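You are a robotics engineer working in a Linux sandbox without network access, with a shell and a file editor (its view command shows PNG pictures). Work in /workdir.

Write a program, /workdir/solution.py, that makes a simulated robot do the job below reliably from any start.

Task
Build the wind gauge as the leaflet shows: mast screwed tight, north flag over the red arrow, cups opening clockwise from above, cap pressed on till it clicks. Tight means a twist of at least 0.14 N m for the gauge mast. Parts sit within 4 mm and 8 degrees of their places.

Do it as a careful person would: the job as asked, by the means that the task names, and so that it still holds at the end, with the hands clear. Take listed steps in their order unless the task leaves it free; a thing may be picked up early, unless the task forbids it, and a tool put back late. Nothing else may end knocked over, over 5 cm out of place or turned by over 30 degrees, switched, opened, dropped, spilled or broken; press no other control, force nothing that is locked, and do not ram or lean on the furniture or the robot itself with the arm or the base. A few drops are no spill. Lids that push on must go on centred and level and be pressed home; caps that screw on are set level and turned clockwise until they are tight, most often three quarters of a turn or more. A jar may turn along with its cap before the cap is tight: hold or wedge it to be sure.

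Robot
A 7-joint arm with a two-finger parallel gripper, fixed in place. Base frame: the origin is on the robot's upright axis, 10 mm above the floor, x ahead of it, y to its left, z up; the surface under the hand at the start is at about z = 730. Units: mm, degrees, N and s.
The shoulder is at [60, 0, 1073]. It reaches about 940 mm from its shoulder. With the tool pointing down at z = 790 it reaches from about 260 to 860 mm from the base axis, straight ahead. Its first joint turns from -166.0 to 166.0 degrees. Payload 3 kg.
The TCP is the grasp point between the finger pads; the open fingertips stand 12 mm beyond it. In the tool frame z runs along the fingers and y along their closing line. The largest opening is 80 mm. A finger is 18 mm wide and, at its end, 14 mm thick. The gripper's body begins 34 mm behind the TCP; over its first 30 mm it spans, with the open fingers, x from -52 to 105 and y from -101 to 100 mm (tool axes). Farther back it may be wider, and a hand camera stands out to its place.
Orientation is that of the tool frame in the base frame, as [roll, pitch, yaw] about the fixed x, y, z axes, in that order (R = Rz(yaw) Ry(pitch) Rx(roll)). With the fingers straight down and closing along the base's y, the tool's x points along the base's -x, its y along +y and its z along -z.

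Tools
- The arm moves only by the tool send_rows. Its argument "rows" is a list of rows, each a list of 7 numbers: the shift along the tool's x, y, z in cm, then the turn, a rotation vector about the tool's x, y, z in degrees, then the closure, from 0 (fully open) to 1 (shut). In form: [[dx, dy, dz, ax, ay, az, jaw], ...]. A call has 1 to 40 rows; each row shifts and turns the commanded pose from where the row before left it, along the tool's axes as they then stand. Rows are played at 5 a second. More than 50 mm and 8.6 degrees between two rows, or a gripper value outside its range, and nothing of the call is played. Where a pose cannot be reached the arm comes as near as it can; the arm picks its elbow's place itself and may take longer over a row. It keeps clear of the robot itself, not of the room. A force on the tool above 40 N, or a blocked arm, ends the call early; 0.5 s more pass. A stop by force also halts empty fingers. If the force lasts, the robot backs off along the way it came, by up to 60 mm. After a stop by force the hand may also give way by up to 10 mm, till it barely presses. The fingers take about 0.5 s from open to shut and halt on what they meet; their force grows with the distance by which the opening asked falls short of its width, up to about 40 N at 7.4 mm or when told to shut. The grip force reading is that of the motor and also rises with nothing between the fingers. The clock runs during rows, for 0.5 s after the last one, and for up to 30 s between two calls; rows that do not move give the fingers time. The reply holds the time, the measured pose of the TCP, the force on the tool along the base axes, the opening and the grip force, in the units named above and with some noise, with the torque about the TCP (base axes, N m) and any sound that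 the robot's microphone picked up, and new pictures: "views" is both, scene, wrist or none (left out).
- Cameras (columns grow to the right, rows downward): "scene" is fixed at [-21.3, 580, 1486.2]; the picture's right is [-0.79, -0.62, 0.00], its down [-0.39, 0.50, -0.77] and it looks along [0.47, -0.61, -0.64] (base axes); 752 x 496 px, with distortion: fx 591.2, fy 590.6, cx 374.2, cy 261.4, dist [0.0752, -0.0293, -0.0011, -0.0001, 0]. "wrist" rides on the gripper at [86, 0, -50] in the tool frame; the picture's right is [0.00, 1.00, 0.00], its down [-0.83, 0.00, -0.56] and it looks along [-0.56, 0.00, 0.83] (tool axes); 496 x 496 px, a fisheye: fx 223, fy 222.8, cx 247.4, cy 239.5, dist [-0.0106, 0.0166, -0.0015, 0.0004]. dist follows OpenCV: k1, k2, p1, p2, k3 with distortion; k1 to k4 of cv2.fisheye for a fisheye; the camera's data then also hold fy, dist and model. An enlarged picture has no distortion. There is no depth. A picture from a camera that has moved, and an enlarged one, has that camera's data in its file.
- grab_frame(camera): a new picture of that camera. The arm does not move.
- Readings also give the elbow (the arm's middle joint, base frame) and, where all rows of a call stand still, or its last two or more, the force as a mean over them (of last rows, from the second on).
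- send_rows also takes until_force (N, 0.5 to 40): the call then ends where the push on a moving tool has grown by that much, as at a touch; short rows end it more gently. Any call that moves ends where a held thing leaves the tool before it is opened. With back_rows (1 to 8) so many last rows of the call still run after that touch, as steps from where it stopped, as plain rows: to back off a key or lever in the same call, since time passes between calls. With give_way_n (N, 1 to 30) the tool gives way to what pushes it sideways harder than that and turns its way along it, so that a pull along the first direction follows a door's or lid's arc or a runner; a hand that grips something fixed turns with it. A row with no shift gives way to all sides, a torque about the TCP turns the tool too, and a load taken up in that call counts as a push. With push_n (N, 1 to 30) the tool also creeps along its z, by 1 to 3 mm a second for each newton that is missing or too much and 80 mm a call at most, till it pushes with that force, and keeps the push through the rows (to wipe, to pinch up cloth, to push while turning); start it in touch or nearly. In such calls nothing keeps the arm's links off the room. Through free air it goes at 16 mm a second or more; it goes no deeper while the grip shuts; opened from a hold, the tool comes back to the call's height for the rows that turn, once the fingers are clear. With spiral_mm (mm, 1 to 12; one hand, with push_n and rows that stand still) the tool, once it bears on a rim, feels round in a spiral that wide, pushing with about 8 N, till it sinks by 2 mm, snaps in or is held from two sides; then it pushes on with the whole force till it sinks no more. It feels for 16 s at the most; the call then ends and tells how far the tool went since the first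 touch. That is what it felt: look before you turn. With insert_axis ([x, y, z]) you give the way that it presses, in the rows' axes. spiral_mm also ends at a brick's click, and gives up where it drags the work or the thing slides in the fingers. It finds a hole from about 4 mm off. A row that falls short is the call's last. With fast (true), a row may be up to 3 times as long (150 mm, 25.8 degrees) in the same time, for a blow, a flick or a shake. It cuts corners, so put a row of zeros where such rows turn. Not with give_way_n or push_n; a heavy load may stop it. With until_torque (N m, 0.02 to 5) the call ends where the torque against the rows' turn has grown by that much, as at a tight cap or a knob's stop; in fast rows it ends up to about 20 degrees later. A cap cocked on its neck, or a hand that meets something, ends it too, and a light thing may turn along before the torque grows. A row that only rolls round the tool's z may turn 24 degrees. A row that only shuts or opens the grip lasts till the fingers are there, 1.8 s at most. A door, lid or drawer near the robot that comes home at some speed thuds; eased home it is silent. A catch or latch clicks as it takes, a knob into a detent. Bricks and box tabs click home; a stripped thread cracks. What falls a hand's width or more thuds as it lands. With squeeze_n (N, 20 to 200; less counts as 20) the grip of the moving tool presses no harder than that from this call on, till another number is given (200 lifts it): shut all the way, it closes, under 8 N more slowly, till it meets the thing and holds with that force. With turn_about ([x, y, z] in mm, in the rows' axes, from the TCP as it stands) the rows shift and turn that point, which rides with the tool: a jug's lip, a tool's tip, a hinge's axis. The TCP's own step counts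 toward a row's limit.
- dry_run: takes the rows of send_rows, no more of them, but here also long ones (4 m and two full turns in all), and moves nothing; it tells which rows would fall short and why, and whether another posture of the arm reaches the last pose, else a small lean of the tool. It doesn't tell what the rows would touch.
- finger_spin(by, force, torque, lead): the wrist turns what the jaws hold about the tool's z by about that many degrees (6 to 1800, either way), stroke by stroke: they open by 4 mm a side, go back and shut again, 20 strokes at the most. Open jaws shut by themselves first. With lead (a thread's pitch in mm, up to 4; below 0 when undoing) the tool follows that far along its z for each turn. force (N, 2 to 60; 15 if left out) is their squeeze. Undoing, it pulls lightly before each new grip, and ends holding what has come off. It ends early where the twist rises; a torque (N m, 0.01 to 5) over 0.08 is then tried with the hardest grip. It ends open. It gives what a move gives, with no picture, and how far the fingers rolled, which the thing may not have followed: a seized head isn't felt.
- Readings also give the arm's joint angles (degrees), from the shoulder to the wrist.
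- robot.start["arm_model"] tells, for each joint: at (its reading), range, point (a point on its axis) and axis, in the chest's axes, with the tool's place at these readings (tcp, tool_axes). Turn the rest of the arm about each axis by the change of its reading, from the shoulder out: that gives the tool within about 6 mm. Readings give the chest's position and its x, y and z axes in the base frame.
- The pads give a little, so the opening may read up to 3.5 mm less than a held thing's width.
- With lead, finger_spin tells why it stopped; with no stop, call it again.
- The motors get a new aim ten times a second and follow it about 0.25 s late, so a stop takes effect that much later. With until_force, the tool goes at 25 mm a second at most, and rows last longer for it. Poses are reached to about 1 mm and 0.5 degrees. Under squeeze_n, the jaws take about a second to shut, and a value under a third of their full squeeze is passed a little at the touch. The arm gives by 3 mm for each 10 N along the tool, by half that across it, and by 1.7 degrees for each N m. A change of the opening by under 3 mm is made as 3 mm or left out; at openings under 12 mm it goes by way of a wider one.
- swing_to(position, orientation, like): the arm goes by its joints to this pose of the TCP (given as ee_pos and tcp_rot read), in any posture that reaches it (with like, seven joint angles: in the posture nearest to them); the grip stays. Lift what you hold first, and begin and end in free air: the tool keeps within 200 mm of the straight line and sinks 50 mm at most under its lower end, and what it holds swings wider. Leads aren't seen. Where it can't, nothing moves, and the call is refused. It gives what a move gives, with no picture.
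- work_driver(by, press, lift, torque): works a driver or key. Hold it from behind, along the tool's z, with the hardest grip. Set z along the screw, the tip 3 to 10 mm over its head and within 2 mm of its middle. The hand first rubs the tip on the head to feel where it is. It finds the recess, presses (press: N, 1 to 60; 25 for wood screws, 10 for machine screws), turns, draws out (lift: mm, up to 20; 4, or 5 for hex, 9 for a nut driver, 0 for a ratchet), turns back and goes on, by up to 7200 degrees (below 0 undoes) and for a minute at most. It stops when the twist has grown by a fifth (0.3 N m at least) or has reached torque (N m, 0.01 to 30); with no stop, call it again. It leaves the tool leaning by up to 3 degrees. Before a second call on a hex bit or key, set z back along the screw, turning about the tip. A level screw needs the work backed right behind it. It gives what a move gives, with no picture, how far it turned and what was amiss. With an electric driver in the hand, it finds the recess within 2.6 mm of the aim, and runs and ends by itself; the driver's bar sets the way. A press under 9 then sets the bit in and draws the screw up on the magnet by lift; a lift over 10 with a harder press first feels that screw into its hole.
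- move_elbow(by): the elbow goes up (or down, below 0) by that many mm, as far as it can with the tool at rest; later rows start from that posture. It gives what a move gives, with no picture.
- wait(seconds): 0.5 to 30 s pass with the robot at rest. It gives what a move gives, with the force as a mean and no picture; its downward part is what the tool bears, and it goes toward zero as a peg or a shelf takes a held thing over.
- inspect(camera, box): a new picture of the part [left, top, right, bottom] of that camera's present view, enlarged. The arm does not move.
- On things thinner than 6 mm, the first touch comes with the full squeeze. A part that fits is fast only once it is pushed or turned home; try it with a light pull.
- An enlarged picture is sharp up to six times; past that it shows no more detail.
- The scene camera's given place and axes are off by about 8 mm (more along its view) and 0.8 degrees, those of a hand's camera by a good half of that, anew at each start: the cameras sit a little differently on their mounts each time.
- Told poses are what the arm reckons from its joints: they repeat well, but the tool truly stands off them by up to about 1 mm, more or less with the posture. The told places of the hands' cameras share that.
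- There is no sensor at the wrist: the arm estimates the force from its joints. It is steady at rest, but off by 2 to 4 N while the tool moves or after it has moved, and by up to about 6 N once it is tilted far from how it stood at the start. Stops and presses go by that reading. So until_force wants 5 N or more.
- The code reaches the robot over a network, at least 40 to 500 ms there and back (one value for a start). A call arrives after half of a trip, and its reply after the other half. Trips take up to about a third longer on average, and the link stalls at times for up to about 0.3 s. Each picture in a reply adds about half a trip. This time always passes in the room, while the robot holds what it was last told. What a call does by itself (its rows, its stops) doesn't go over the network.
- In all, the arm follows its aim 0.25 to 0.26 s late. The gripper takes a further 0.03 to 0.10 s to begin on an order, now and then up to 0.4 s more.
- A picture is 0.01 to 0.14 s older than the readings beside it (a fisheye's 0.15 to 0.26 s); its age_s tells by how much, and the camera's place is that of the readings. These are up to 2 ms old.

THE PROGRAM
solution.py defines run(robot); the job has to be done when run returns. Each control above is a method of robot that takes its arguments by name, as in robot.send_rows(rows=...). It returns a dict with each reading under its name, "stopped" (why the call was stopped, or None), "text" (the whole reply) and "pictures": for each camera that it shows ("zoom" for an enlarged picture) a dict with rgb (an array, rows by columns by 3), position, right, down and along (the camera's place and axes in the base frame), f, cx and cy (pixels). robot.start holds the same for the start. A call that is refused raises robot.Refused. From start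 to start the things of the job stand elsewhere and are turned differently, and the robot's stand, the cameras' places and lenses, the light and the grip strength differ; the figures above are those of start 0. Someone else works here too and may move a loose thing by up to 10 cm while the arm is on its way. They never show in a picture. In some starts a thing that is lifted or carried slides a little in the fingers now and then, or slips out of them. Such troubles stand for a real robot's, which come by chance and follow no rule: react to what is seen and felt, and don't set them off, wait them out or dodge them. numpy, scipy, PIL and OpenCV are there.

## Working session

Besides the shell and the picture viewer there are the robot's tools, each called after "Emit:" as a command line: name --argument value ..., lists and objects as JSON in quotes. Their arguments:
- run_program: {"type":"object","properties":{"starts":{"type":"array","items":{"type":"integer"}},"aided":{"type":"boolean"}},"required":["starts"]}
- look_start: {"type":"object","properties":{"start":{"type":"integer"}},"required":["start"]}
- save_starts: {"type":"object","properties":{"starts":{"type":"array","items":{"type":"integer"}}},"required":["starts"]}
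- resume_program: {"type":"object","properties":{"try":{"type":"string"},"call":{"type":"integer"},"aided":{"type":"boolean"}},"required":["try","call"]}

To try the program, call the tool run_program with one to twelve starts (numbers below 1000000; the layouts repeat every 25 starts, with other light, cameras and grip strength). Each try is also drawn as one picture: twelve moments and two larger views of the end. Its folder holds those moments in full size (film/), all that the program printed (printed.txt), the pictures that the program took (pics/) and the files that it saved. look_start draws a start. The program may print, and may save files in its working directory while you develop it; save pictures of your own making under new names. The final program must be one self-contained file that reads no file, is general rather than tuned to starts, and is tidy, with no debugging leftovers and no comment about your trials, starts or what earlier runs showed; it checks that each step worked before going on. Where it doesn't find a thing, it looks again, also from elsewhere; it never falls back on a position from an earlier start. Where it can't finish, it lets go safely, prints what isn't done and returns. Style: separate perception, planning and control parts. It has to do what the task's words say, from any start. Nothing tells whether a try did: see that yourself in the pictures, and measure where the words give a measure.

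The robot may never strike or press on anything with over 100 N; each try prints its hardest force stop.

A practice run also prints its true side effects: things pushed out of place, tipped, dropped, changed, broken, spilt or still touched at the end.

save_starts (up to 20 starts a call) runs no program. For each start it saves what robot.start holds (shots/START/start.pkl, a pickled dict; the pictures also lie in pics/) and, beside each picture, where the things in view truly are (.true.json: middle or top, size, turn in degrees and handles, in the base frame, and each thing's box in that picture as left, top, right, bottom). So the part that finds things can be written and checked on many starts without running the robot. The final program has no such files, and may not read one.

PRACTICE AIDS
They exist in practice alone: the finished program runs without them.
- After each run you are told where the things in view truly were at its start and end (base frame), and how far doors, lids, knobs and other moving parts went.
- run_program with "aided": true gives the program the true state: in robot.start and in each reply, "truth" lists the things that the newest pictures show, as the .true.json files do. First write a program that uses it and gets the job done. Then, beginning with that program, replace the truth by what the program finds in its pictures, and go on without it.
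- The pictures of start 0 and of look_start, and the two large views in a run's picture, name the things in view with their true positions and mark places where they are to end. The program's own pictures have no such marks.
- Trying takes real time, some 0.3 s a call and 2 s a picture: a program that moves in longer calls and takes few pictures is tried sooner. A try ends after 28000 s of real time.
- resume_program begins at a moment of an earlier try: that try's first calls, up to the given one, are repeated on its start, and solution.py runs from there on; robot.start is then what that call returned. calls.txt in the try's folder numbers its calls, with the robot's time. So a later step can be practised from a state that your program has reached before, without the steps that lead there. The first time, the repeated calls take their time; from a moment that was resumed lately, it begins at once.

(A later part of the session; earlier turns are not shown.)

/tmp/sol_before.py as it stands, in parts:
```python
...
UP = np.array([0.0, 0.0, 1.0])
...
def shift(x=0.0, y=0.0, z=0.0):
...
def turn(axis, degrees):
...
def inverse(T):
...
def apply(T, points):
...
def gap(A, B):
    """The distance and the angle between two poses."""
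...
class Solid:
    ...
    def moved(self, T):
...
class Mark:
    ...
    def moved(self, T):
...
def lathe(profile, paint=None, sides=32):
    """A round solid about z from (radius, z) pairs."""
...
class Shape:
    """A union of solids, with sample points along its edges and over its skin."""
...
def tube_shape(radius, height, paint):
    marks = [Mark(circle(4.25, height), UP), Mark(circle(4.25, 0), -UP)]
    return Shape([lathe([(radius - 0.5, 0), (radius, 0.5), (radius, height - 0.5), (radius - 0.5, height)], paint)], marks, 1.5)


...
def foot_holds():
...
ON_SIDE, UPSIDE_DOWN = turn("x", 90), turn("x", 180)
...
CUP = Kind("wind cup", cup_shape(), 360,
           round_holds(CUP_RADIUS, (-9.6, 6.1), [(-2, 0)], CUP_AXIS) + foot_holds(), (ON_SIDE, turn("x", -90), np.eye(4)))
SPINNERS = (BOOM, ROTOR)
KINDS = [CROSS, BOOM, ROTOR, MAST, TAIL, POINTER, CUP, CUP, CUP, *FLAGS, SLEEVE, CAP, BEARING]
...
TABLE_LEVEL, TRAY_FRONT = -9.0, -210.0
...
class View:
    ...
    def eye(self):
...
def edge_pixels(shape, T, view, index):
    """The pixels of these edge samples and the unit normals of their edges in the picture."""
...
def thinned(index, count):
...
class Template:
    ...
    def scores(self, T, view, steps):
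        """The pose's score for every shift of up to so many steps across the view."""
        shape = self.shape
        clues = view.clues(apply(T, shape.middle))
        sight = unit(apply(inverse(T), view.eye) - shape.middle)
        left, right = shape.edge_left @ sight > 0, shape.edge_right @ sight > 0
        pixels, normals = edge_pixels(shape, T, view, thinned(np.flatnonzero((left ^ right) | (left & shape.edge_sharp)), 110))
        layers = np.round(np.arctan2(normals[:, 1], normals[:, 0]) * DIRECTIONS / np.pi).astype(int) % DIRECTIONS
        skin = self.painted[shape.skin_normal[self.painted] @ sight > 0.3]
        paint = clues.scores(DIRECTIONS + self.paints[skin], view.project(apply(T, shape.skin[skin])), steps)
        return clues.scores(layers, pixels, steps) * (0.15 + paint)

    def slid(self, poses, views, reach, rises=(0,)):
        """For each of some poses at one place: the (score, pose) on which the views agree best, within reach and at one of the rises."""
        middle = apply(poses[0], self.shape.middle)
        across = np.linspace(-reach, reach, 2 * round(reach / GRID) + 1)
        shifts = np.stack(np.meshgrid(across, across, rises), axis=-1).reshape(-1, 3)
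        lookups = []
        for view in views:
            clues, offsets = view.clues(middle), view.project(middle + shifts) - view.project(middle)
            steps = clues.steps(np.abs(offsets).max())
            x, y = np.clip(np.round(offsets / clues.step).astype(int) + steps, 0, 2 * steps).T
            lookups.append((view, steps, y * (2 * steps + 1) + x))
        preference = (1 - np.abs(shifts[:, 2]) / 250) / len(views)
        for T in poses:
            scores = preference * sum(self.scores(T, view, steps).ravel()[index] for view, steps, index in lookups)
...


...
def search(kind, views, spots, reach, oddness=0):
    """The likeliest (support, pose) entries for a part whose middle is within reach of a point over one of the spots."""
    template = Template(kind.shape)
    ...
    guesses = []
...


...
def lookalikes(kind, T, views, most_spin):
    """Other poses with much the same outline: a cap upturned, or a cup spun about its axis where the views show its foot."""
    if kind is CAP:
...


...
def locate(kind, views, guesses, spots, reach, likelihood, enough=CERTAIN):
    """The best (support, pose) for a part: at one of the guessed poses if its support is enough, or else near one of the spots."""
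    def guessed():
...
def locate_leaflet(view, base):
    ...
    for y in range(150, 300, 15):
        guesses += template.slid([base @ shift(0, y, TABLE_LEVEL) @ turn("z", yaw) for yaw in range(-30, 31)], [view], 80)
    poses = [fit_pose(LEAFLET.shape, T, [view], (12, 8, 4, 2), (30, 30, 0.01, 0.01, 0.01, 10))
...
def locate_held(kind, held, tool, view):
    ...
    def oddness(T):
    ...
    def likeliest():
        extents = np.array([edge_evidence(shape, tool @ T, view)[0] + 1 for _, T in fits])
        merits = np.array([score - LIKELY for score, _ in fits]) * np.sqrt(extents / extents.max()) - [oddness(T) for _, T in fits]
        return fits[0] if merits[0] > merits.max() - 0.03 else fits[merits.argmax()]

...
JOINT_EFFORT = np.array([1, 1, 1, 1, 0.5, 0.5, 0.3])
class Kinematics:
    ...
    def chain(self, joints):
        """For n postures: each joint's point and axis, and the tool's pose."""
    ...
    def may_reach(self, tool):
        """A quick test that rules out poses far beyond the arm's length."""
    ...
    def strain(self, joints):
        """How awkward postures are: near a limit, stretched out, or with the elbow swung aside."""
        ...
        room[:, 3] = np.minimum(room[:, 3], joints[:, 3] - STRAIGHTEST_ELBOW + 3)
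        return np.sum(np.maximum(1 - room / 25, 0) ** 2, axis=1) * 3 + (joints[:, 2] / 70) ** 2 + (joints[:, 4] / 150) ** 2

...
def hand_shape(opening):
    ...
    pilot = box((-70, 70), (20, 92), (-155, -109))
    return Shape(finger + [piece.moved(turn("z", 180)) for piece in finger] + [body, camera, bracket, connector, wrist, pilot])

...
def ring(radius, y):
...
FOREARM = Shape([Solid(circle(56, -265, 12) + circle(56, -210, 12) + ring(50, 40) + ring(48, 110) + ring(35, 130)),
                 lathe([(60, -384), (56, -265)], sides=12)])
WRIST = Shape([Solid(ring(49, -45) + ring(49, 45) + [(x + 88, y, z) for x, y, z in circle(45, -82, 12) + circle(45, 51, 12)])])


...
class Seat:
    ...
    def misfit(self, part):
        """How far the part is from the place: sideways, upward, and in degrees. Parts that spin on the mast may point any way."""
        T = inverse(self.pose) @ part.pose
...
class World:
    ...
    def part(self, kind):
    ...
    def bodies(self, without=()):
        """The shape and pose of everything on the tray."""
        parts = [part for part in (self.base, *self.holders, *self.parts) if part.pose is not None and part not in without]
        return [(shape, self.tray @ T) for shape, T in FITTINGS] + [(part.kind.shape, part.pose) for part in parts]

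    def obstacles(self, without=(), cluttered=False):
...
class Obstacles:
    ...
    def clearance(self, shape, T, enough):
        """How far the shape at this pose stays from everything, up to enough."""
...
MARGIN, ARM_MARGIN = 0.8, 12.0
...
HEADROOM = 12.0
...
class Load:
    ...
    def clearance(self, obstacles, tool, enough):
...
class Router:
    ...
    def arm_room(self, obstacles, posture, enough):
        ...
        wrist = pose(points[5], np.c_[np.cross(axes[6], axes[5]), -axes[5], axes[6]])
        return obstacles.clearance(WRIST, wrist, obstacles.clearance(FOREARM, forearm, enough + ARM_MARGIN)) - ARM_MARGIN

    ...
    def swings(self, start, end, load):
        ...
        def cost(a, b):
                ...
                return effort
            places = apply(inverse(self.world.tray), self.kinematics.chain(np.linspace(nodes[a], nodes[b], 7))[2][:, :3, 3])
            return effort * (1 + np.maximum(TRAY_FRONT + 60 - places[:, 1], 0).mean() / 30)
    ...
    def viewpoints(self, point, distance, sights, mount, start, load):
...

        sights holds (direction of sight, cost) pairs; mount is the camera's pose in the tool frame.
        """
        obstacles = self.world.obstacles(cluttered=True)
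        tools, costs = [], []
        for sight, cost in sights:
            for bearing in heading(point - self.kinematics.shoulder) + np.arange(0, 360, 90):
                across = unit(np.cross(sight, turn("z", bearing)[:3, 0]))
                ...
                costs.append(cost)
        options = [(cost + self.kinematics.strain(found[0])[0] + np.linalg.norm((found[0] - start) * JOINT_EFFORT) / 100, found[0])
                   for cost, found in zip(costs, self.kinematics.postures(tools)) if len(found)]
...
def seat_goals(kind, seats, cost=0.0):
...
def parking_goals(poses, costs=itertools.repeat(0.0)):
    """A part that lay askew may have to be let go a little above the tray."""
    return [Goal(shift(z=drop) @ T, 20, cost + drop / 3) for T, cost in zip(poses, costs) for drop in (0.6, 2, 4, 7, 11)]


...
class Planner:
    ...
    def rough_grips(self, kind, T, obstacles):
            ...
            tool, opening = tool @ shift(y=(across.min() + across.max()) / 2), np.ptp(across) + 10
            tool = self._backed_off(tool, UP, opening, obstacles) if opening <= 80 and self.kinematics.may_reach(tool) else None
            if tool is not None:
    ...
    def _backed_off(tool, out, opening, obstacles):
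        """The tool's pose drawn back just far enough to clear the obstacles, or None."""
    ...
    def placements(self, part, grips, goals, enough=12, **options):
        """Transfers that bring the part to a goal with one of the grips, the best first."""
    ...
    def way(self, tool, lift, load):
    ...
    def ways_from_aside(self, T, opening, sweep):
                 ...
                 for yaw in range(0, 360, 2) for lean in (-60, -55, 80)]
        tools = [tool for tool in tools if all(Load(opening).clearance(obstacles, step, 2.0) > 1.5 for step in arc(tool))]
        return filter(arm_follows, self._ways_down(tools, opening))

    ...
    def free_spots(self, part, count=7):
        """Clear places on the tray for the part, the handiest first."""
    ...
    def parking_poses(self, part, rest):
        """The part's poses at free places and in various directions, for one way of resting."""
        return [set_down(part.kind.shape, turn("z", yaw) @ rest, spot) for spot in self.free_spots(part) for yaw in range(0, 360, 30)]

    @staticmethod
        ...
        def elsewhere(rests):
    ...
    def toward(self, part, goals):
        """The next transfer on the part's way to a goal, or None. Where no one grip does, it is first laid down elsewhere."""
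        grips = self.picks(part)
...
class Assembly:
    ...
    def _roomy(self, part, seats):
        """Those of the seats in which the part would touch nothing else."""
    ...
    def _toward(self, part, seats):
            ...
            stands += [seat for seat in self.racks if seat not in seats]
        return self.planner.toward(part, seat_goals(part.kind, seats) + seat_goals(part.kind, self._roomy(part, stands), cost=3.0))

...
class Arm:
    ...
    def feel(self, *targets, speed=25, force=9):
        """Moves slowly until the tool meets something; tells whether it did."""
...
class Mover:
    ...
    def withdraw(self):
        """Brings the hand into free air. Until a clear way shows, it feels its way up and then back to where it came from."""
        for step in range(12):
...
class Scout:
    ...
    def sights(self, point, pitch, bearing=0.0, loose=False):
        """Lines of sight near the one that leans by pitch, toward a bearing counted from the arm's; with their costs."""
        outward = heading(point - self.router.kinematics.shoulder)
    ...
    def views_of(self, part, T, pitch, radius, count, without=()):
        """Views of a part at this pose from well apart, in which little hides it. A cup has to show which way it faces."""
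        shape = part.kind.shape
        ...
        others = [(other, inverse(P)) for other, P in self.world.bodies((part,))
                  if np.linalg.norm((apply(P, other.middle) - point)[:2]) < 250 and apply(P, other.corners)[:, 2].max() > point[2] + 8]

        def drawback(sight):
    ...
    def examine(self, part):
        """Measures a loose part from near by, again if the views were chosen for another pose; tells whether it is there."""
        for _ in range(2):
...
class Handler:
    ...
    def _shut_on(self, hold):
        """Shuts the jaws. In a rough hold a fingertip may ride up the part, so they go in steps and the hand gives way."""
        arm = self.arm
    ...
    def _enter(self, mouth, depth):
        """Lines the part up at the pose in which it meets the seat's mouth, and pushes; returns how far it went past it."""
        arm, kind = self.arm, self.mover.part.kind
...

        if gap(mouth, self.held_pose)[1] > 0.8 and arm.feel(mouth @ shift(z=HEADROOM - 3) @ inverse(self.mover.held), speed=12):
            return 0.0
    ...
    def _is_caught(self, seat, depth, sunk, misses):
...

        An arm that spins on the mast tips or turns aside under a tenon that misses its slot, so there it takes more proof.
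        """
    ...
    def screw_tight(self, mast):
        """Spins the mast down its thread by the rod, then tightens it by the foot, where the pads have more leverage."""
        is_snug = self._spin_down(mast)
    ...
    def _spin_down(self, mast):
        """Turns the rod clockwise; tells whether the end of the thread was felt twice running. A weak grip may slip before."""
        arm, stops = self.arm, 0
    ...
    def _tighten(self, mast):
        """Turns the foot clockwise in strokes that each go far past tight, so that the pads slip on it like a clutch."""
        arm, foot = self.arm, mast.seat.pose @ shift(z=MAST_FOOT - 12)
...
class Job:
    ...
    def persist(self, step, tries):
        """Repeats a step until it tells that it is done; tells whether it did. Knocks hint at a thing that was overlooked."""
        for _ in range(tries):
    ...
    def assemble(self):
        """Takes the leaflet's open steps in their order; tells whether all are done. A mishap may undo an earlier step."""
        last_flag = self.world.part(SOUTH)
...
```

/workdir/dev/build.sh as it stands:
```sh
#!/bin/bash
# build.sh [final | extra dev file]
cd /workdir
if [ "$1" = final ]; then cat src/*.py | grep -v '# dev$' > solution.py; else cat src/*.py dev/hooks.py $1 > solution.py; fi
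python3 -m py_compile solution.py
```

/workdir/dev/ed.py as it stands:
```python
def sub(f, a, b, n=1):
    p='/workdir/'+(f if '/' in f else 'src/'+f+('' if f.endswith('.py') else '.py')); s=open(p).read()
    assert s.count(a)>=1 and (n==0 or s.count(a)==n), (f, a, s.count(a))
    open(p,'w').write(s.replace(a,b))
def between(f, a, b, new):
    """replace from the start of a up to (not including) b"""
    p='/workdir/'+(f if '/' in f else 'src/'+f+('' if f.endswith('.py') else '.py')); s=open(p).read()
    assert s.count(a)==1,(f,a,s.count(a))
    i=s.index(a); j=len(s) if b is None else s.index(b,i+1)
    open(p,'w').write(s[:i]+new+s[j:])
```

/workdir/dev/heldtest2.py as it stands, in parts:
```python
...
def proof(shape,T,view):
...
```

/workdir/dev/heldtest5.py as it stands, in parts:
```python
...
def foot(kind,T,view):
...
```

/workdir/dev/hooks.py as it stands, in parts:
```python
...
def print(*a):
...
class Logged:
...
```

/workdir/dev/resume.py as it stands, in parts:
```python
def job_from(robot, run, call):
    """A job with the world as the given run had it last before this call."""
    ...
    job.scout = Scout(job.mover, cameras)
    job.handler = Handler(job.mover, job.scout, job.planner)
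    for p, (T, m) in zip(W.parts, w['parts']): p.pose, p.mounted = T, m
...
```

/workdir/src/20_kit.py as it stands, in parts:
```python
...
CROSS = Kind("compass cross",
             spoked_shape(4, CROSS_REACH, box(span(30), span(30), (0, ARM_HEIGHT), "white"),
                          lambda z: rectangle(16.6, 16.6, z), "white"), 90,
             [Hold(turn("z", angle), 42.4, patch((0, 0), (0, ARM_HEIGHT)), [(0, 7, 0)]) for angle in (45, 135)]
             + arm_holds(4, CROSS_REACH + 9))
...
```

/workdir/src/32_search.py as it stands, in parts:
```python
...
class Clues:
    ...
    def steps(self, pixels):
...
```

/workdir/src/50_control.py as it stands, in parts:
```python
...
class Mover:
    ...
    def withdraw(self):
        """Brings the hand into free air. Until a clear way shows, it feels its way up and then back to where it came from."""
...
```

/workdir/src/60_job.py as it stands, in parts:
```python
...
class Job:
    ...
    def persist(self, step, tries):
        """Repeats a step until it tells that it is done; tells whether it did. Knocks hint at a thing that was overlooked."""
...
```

```bash
cd /workdir && cat > /tmp/e.py <<'EOF'
exec(open('dev/ed.py').read())
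import re
def rs(f,pattern,new):
    p='src/%s.py'%f; s=open(p).read()
    rx=re.escape(pattern).replace('\\ ','\\s+')
    m=re.findall(rx,s); assert len(m)==1,(f,pattern,len(m))
    open(p,'w').write(re.sub(rx,lambda _:new,s))
rs('20_kit','foot_holds(), (ON_SIDE, turn("x", -90), np.eye(4)))','foot_holds(),\n           (ON_SIDE, turn("x", -90), np.eye(4)))')
rs('20_kit','return Shape([lathe([(radius - 0.5, 0), (radius, 0.5), (radius, height - 0.5), (radius - 0.5, height)], paint)], marks, 1.5)',
 'profile = [(radius - 0.5, 0), (radius, 0.5), (radius, height - 0.5), (radius - 0.5, height)]\n    return Shape([lathe(profile, paint)], marks, 1.5)')
rs('36_locate','guesses += template.slid([base @ shift(0, y, TABLE_LEVEL) @ turn("z", yaw) for yaw in range(-30, 31)], [view], 80)',
 'stances = [base @ shift(0, y, TABLE_LEVEL) @ turn("z", yaw) for yaw in range(-30, 31)]\n        guesses += template.slid(stances, [view], 80)')
rs('36_locate','np.sqrt(extents / extents.max()) - [oddness(T) for _, T in fits]','np.sqrt(extents / extents.max())\n        merits -= [oddness(T) for _, T in fits]')
rs('40_arm','return np.sum(np.maximum(1 - room / 25, 0) ** 2, axis=1) * 3 + ','cramp = np.sum(np.maximum(1 - room / 25, 0) ** 2, axis=1)\n        return 3 * cramp + ')
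rs('32_search','pixels, normals = edge_pixels(shape, T, view, thinned(np.flatnonzero((left ^ right) | (left & shape.edge_sharp)), 110))',
 'outline = np.flatnonzero((left ^ right) | (left & shape.edge_sharp))\n        pixels, normals = edge_pixels(shape, T, view, thinned(outline, 110))')
rs('42_world','return Shape(finger + [piece.moved(turn("z", 180)) for piece in finger] + [body, camera, bracket, connector, wrist, pilot])',
 'fingers = finger + [piece.moved(turn("z", 180)) for piece in finger]\n    return Shape(fingers + [body, camera, bracket, connector, wrist, pilot])')
rs('42_world','ring(49, 45) + [(x + 88, y, z) for x, y, z in circle','ring(49, 45)\n                     + [(x + 88, y, z) for x, y, z in circle')
rs('42_world','parts = [part for part in (self.base, *self.holders, *self.parts) if part.pose','parts = [part for part in (self.base, *self.holders, *self.parts)\n                 if part.pose')
rs('44_planner','return obstacles.clearance(WRIST, wrist, obstacles.clearance(FOREARM, forearm, enough + ARM_MARGIN)) - ARM_MARGIN',
 'least = obstacles.clearance(FOREARM, forearm, enough + ARM_MARGIN)\n        return obstacles.clearance(WRIST, wrist, least) - ARM_MARGIN')
rs('44_planner','places = apply(inverse(self.world.tray), self.kinematics.chain(np.linspace(nodes[a], nodes[b], 7))[2][:, :3, 3])',
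 'tools = self.kinematics.chain(np.linspace(nodes[a], nodes[b], 7))[2]\n            places = apply(inverse(self.world.tray), tools[:, :3, 3])')
rs('44_planner','options = [(cost + self.kinematics.strain(found[0])[0] + np.linalg.norm((found[0] - start) * JOINT_EFFORT) / 100, found[0])',
 'options = [(cost + effort(found[0]), found[0])')
rs('44_planner','''mount is the camera's pose in the tool frame. """ obstacles''','''mount is the camera's pose in the tool frame.
        """
        def effort(posture):
            return self.kinematics.strain(posture)[0] + np.linalg.norm((posture - start) * JOINT_EFFORT) / 100

        obstacles''')
rs('44_planner','cost + drop / 3) for T, cost in zip(poses, costs) for drop in','cost + drop / 3)\n            for T, cost in zip(poses, costs) for drop in')
rs('44_planner','tool = self._backed_off(tool, UP, opening, obstacles) if opening <= 80 and self.kinematics.may_reach(tool) else None',
 'if opening > 80 or not self.kinematics.may_reach(tool):\n                continue\n            tool = self._backed_off(tool, UP, opening, obstacles)')
rs('44_planner','tools = [tool for tool in tools if all(Load','tools = [tool for tool in tools\n                 if all(Load')
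rs('44_planner','@ rest, spot) for spot in self.free_spots(part) for yaw in','@ rest, spot)\n                for spot in self.free_spots(part) for yaw in')
rs('46_leaflet','return self.planner.toward(part, seat_goals(part.kind, seats) + seat_goals(part.kind, self._roomy(part, stands), cost=3.0))',
 'stopovers = seat_goals(part.kind, self._roomy(part, stands), cost=3.0)\n        return self.planner.toward(part, seat_goals(part.kind, seats) + stopovers)')
rs('52_scout','< 250 and apply(P, other.corners)','< 250\n                  and apply(P, other.corners)')
rs('54_handler','transfers = self.planner.placements(part, [replace(self.grip, tool=inverse(self.mover.held))], goals, margin=-2.2) for transfer in transfers[:10]:',
 'grip = replace(self.grip, tool=inverse(self.mover.held))\n        for transfer in self.planner.placements(part, [grip], goals, margin=-2.2)[:10]:')
rs('54_handler','if gap(mouth, self.held_pose)[1] > 0.8 and arm.feel(mouth @ shift(z=HEADROOM - 3) @ inverse(self.mover.held), speed=12):',
 'lined_up = mouth @ shift(z=HEADROOM - 3) @ inverse(self.mover.held)\n        if gap(mouth, self.held_pose)[1] > 0.8 and arm.feel(lined_up, speed=12):')
# docstrings
rs('32_search','"""For each of some poses at one place: the (score, pose) on which the views agree best, within reach and at one of the rises."""',
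 '"""For each of some poses at one place: the views\' best (score, pose) within reach, at one of the rises."""')
rs('32_search','"""The likeliest (support, pose) entries for a part whose middle is within reach of a point over one of the spots."""',
 '"""The likeliest (support, pose) entries for a part whose middle is, seen from above, within reach of a spot."""')
rs('36_locate','a cap upturned, or a cup spun about its axis where the views show its foot."""','a cap upturned, or a cup spun to where the views show its foot."""')
rs('36_locate','"""The best (support, pose) for a part: at one of the guessed poses if its support is enough, or else near one of the spots."""',
 '"""The best (support, pose) for a part: at a guessed pose if its support is enough, or else near a spot."""')
rs('42_world','"""How far the part is from the place: sideways, upward, and in degrees. Parts that spin on the mast may point any way."""',
 '"""How far the part is from the place: sideways, upward, and in degrees. What spins may point any way."""')
rs('44_planner','"""The next transfer on the part\'s way to a goal, or None. Where no one grip does, it is first laid down elsewhere."""',
 '"""The part\'s next transfer toward a goal, or None. Where no one grip does, it is first laid down anew."""')
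rs('50_control','"""Brings the hand into free air. Until a clear way shows, it feels its way up and then back to where it came from."""',
 '"""Brings the hand into free air. Until a clear way shows, it feels its way up, then back the way it came."""')
rs('52_scout','"""Lines of sight near the one that leans by pitch, toward a bearing counted from the arm\'s; with their costs."""',
 '"""(Line of sight, cost) pairs near the line that leans by pitch toward a bearing counted from the arm\'s."""')
rs('52_scout','"""Views of a part at this pose from well apart, in which little hides it. A cup has to show which way it faces."""',
 '"""Clear views of a part at this pose, from well apart. A cup has to show which way it faces."""')
rs('52_scout','"""Measures a loose part from near by, again if the views were chosen for another pose; tells whether it is there."""',
 '"""Measures a loose part from near by, twice if it doesn\'t lie as expected; tells whether it is there."""')
rs('54_handler','"""Shuts the jaws. In a rough hold a fingertip may ride up the part, so they go in steps and the hand gives way."""',
 '"""Shuts the jaws; in a rough hold step by step, and giving way if a fingertip rides up the part."""')
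rs('54_handler','"""Lines the part up at the pose in which it meets the seat\'s mouth, and pushes; returns how far it went past it."""',
 '"""Lines the part up over its pose at the seat\'s mouth, and pushes; returns how far it went past that."""')
rs('54_handler','An arm that spins on the mast tips or turns aside under a tenon that misses its slot, so there it takes more proof.',
 'An arm that spins on the mast tips or turns aside under a tenon that misses, so there it takes more proof.')
rs('54_handler','"""Spins the mast down its thread by the rod, then tightens it by the foot, where the pads have more leverage."""',
 '"""Spins the mast down by the rod, then tightens it by the foot, where the pads have more leverage."""')
rs('54_handler','"""Turns the rod clockwise; tells whether the end of the thread was felt twice running. A weak grip may slip before."""',
 '"""Turns the rod clockwise; tells whether the thread\'s end was felt twice running, before the grip slipped."""')
rs('54_handler','"""Turns the foot clockwise in strokes that each go far past tight, so that the pads slip on it like a clutch."""',
 '"""Turns the foot clockwise in strokes that go far past tight, so that the pads slip on it like a clutch."""')
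rs('60_job','"""Repeats a step until it tells that it is done; tells whether it did. Knocks hint at a thing that was overlooked."""',
 '"""Repeats a step until it is done; tells whether it is. Knocks hint at a thing that was overlooked."""')
rs('60_job','"""Takes the leaflet\'s open steps in their order; tells whether all are done. A mishap may undo an earlier step."""',
 '"""Takes the leaflet\'s open steps in order; tells whether all are done. A mishap may undo an earlier step."""')
EOF
python3 /tmp/e.py && dev/build.sh final && python3 dev/lint.py | tail -3; awk 'length>120' solution.py; python3 - <<'EOF'
import ast,difflib
def norm(p):
    t=ast.parse(open(p).read())
    for n in ast.walk(t):
        if isinstance(n,(ast.FunctionDef,ast.ClassDef,ast.Module)) and n.body and isinstance(n.body[0],ast.Expr) and isinstance(getattr(n.body[0],'value',None),ast.Constant) and len(n.body)>1: n.body=n.body[1:]
    return ast.unparse(t).split('\n')
for l in difflib.unified_diff(norm('/tmp/sol_before.py'),norm('/workdir/solution.py'),n=0,lineterm=''):
    if not l.startswith('@@'): print(l[:170])
EOF
```

```text
unused run 2968
2975 lines; >120: 0 >130: 0 max 120
--- 
+++ 
-    return Shape([lathe([(radius - 0.5, 0), (radius, 0.5), (radius, height - 0.5), (radius - 0.5, height)], paint)], marks, 1.5)
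+    profile = [(radius - 0.5, 0), (radius, 0.5), (radius, height - 0.5), (radius - 0.5, height)]
+    return Shape([lathe(profile, paint)], marks, 1.5)
-        pixels, normals = edge_pixels(shape, T, view, thinned(np.flatnonzero(left ^ right | left & shape.edge_sharp), 110))
+        outline = np.flatnonzero(left ^ right | left & shape.edge_sharp)
+        pixels, normals = edge_pixels(shape, T, view, thinned(outline, 110))
-        guesses += template.slid([base @ shift(0, y, TABLE_LEVEL) @ turn('z', yaw) for yaw in range(-30, 31)], [view], 80)
+        stances = [base @ shift(0, y, TABLE_LEVEL) @ turn('z', yaw) for yaw in range(-30, 31)]
+        guesses += template.slid(stances, [view], 80)
-        merits = np.array([score - LIKELY for score, _ in fits]) * np.sqrt(extents / extents.max()) - [oddness(T) for _, T in fits]
+        merits = np.array([score - LIKELY for score, _ in fits]) * np.sqrt(extents / extents.max())
+        merits -= [oddness(T) for _, T in fits]
-        return np.sum(np.maximum(1 - room / 25, 0) ** 2, axis=1) * 3 + (joints[:, 2] / 70) ** 2 + (joints[:, 4] / 150) ** 2
+        cramp = np.sum(np.maximum(1 - room / 25, 0) ** 2, axis=1)
+        return 3 * cramp + (joints[:, 2] / 70) ** 2 + (joints[:, 4] / 150) ** 2
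-    return Shape(finger + [piece.moved(turn('z', 180)) for piece in finger] + [body, camera, bracket, connector, wrist, pilot])
+    fingers = finger + [piece.moved(turn('z', 180)) for piece in finger]
+    return Shape(fingers + [body, camera, bracket, connector, wrist, pilot])
-        return obstacles.clearance(WRIST, wrist, obstacles.clearance(FOREARM, forearm, enough + ARM_MARGIN)) - ARM_MARGIN
+        least = obstacles.clearance(FOREARM, forearm, enough + ARM_MARGIN)
+        return obstacles.clearance(WRIST, wrist, least) - ARM_MARGIN
-            places = apply(inverse(self.world.tray), self.kinematics.chain(np.linspace(nodes[a], nodes[b], 7))[2][:, :3, 3])
+            tools = self.kinematics.chain(np.linspace(nodes[a], nodes[b], 7))[2]
+            places = apply(inverse(self.world.tray), tools[:, :3, 3])
+
+        def effort(posture):
+            return self.kinematics.strain(posture)[0] + np.linalg.norm((posture - start) * JOINT_EFFORT) / 100
-        options = [(cost + self.kinematics.strain(found[0])[0] + np.linalg.norm((found[0] - start) * JOINT_EFFORT) / 100, found[0]) for cost, found in zip(costs, self.ki
+        options = [(cost + effort(found[0]), found[0]) for cost, found in zip(costs, self.kinematics.postures(tools)) if len(found)]
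-            tool = self._backed_off(tool, UP, opening, obstacles) if opening <= 80 and self.kinematics.may_reach(tool) else None
+            if opening > 80 or not self.kinematics.may_reach(tool):
+                continue
+            tool = self._backed_off(tool, UP, opening, obstacles)
-        return self.planner.toward(part, seat_goals(part.kind, seats) + seat_goals(part.kind, self._roomy(part, stands), cost=3.0))
+        stopovers = seat_goals(part.kind, self._roomy(part, stands), cost=3.0)
+        return self.planner.toward(part, seat_goals(part.kind, seats) + stopovers)
-        transfers = self.planner.placements(part, [replace(self.grip, tool=inverse(self.mover.held))], goals, margin=-2.2)
-        for transfer in transfers[:10]:
+        grip = replace(self.grip, tool=inverse(self.mover.held))
+        for transfer in self.planner.placements(part, [grip], goals, margin=-2.2)[:10]:
-        if gap(mouth, self.held_pose)[1] > 0.8 and arm.feel(mouth @ shift(z=HEADROOM - 3) @ inverse(self.mover.held), speed=12):
+        lined_up = mouth @ shift(z=HEADROOM - 3) @ inverse(self.mover.held)
+        if gap(mouth, self.held_pose)[1] > 0.8 and arm.feel(lined_up, speed=12):
```

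```bash
cd /workdir && cat dev/lg.sh dev/ev.sh; cat dev/x_pos.py | head -30; dev/lg.sh 028_start75 110 160 | cut -c1-200
```

```text
#!/bin/bash
# lg.sh run [first last]: short log
awk -v a=${2:-0} -v b=${3:-99999} '$1>=a && $1<=b' /workdir/runs/$1/log.txt | sed -E 's/stopped in row [0-9]+: the force on the tool changed.*/STOP/; s/ \/ torque.*chest axes: \[\[[^/]*\]\]//' | cut -d' ' -f1,3- | cut -c1-160
#!/bin/bash
# ev.sh RUN [first last] : events, one line
awk -v a=${2:-0} -v b=${3:-99999} '$1>=a && $1<=b' /workdir/runs/$1/log.txt | grep -E "${P:-PRINT|SOUND|PLAN|REFUSED|False}" | cut -d' ' -f1,3- | sed 's/ tcp.*//; s/PRINT Setback: /!! /; s/PLAN //; s/REFUSED.*/REFUSED/; s/compass //; s/vane //g; s/wind //; s/three-armed //; s/gauge //; s/spacer //; s/brass //' | cut -c1-90 | awk '{k=$0; sub(/^[0-9]+ /,"",k); if(k!=p) print; p=k}' | tr '\n' ';'; echo

def run(robot):
    robot = Logged(robot)
    arm = Arm(robot)
    arm.glide(shift(z=1080-arm.tool[2,3]) @ arm.tool, speed=100)
    for yaw, lean in [(40, 0), (130, -50), (-50, 45)]:
        T = shift(480, 386, 1000) @ turn('z', yaw) @ turn('x', 180) @ turn('y', lean)
        arm.swing(shift(z=60) @ T, np.array([40, 15, 0, 110, 0, 55, 40-yaw]))
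        cmd = [shift(z=60) @ T]
        def go(P, n, tag):
            d = to_vector(inverse(cmd[0]) @ P) / n
            arm.play([d] * n, until_force=9); cmd[0] = P
            return _fmt((arm.tool - P)[:3, 3]) + '%.1f' % gap(arm.tool, P)[1]
        log('swing', (arm.tool - cmd[0])[:3, 3])
        log('down', go(shift(z=30) @ T, 7, ''), *[go(shift(z=z) @ T, 2, '') for z in (27, 24, 21, 18, 15, 12)])
        o = []
        for s in (0.5, 1, 3):
            arm._read(robot.wait(seconds=s)); o.append((arm.tool - cmd[0])[:3, 3])
        log('wait', *o)
        log('side', *[go(shift(0.6, -0.5, z) @ T, 2, '') for z in (9, 6, 3, 0)])
        log('slow', *[go(shift(0.6, -0.5, z) @ T, 8, '') for z in (-3, -6, -9, -12)])
        log('hop', *[go(shift(x, 0, z) @ T, 3, '') for x, z in ((0,-8), (0,-12), (2,-8), (2,-12), (-2,-8), (-2,-12))])
112 shut 41.70 42.40 [-0.3 -0.5 0.4 0.2 -0.1 -0.2]
115 #13 held compass cross 0.98 [-0 0.1 -0.2 -0.1 -0.1 0.2] 41.70
120 #14 held compass cross 0.93 [0.2 -0.1 0.3 -0 0 -0.1] 41.70
120 #15 carrier base 0.59 [0.1 0.4 0 -0 0 -0]
122 align [0.1 0.4 2.9] 0.39 [-0.1 -0.5 -0.4]
123 enter [0.1 0.5 -7.6] [1.2 0.3 1.3] None
124 down [-0.2 0.4 4.1] [0.5 -2.2 0.8] None
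125 home [-0.1 0.4 2.5] [0 -0.7 0.8] STOP
126 home [-0.1 0.4 2.5] [-0.1 -0.7 0.9] STOP
127 home [0 0.5 2.4] [-3.8 -3.6 13.3] None
136 #16 measure base 0.72 [0.5 -0.7 0.2 -0 0 0]
142 #17 measure compass cross 0.94 [-0.5 0.4 0.7 0.1 -0.2 -2.8]
142 MOUNTED compass cross True [0.6 0.7 2.8]
148 #18 examine gauge mast 0.84
148 PLAN gauge mast -> base h4 c1.2 +0>+0 tcp[-0 -0 147.4]
154 #19 measure base 0.77 [0 0.4 0.3 -0 -0 -0]
159 #20 hover gauge mast 0.83 [-0.7 -0.4 -0.1 -0.1 0.1 0]
```

```bash
cd /workdir && sed -n 127,132p runs/028_start75/calls.txt | cut -c1-160; sed -i 's/    job.handler = Handler(job.mover, job.scout, job.planner)/&\n    job.setbacks = job.knocks = 0/' dev/resume.py; cat > dev/x_cross.py <<'EOF'

def run(robot):
    robot = Logged(robot)
    job = job_from(robot, *_RUN)
    cross = job.world.part(CROSS)
    cross.seat = job.assembly.steps[cross][0]
    cross.pose = cross.seat.pose
    print(job.persist(functools.partial(job.mount, cross), 6))
    job.mover.withdraw()
EOF
python3 dev/mkres.py 028_start75 130 dev/x_cross.py
```

```text
127 228.8 s send_rows
128 230.2 s send_rows
129 231.8 s send_rows
130 232.8 s send_rows
131 235.8 s swing_to
132 236.9 s wait
```

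Emit:
resume_program --try "028_start75" --call 130

```text
start 75: the program ran to its end; ended at 321 s after 68 calls; force stops 0; side effects: none; picture: runs/029_start75/film.png
truly, at the start (base frame, mm): compass cross middle [208.0, 624.0, 759.0], turned -63.0 degrees; north flag middle [760.0, 163.0, 757.0], turned -45.0 degrees; east flag middle [571.0, 424.0, 762.0], turned -40.0 degrees; south flag middle [636.0, 123.0, 757.0], turned -42.0 degrees; west flag middle [775.0, 255.0, 778.0], turned -65.0 degrees; brass bearing middle [281.0, 423.0, 757.0], turned -121.0 degrees; vane boom middle [128.0, 431.0, 761.0], turned 18.0 degrees; spacer sleeve middle [365.0, 346.0, 781.0], turned -75.0 degrees; three-armed rotor middle [379.0, 494.0, 761.0], turned -40.0 degrees; vane tail middle [572.0, 91.0, 783.0], turned -40.0 degrees; vane pointer middle [658.0, 19.0, 780.0], turned -40.0 degrees; wind cup middle [662.0, 313.0, 763.0], turned -131.0 degrees; wind cup middle [710.0, 26.0, 763.0], turned -28.0 degrees; wind cup middle [868.0, 208.0, 767.0], turned -36.0 degrees; gauge mast middle [468.0, 173.0, 834.0], turned -40.0 degrees; mast cap middle [228.0, 332.0, 762.0], turned -82.0 degrees
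truly, at the end (base frame, mm): compass cross middle [489.0, 353.0, 809.0], turned -130.0 degrees; north flag middle [760.0, 163.0, 757.0], turned -45.0 degrees; east flag middle [100.0, 512.0, 757.0], turned -1.0 degrees; south flag middle [636.0, 123.0, 757.0], turned -42.0 degrees; west flag middle [775.0, 255.0, 778.0], turned -65.0 degrees; brass bearing middle [281.0, 423.0, 757.0], turned -121.0 degrees; vane boom middle [128.0, 431.0, 761.0], turned 18.0 degrees; spacer sleeve middle [365.0, 346.0, 781.0], turned -75.0 degrees; three-armed rotor middle [379.0, 494.0, 761.0], turned -40.0 degrees; vane tail middle [572.0, 91.0, 783.0], turned -40.0 degrees; vane pointer middle [658.0, 19.0, 780.0], turned -40.0 degrees; wind cup middle [184.0, 519.0, 763.0], turned 0.0 degrees; wind cup middle [710.0, 26.0, 763.0], turned -28.0 degrees; wind cup middle [868.0, 208.0, 767.0], turned -36.0 degrees; gauge mast middle [468.0, 173.0, 834.0], turned -40.0 degrees; mast cap middle [228.0, 332.0, 762.0], turned -82.0 degrees
True
```

```bash
cd /workdir && dev/lg.sh 029_start75 | cut -c1-200
```

```text
8 #1 measure base 0.72 [0.1 -0.6 0.1 -0 0 0]
14 #2 measure compass cross 0.96 [-0.5 0.3 0.7 -0.1 -0 -2.9]
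20 #3 measure compass cross 0.96 [-0.4 0.7 0.2 -0.1 0 -2.9]
26 #4 examine compass cross 0.97
26 PLAN compass cross -> base h0 c1.1 +0>+0 tcp[-0 -0 10]
32 #5 measure base 0.78 [-0.2 0.5 -0.1 -0 0 -0]
37 #6 hover compass cross 0.95 [-0 0 -0.1 -0 0 -0]
40 shut 41.70 42.40 [-0.2 -0.4 -0.2 0 -0 -0.1]
43 #7 held compass cross 0.94 [0 0.1 0.1 0.1 0 -0.2] 41.70
48 #8 held compass cross 0.94 [-0.1 -0.1 -0.1 -0 -0 -0] 41.70
48 #9 carrier base 0.53 [-0.1 0.1 0 -0 -0 0]
50 align [0.6 -0.2 3.6] 0.49 [0.9 -0.8 -0.2]
51 enter [-0 0.2 -7.4] [1.4 0.2 0.1] None
52 down [0.2 0.2 2.4] [0.9 -1.1 1] None
53 home [0.4 0.4 0.4] [0 -1.1 1.1] STOP
62 #10 measure base 0.75 [0 0.1 0.2 -0 -0 -0.1]
68 #11 measure compass cross 0.96 [-0.1 -0.4 0.4 -0 -0 0.5]
68 MOUNTED compass cross True [0.4 0.4 0.5]
68 PRINT True
```

```bash
cd /workdir && cp -r src old/src_030 && dev/build.sh
```

```text
(no output)
```

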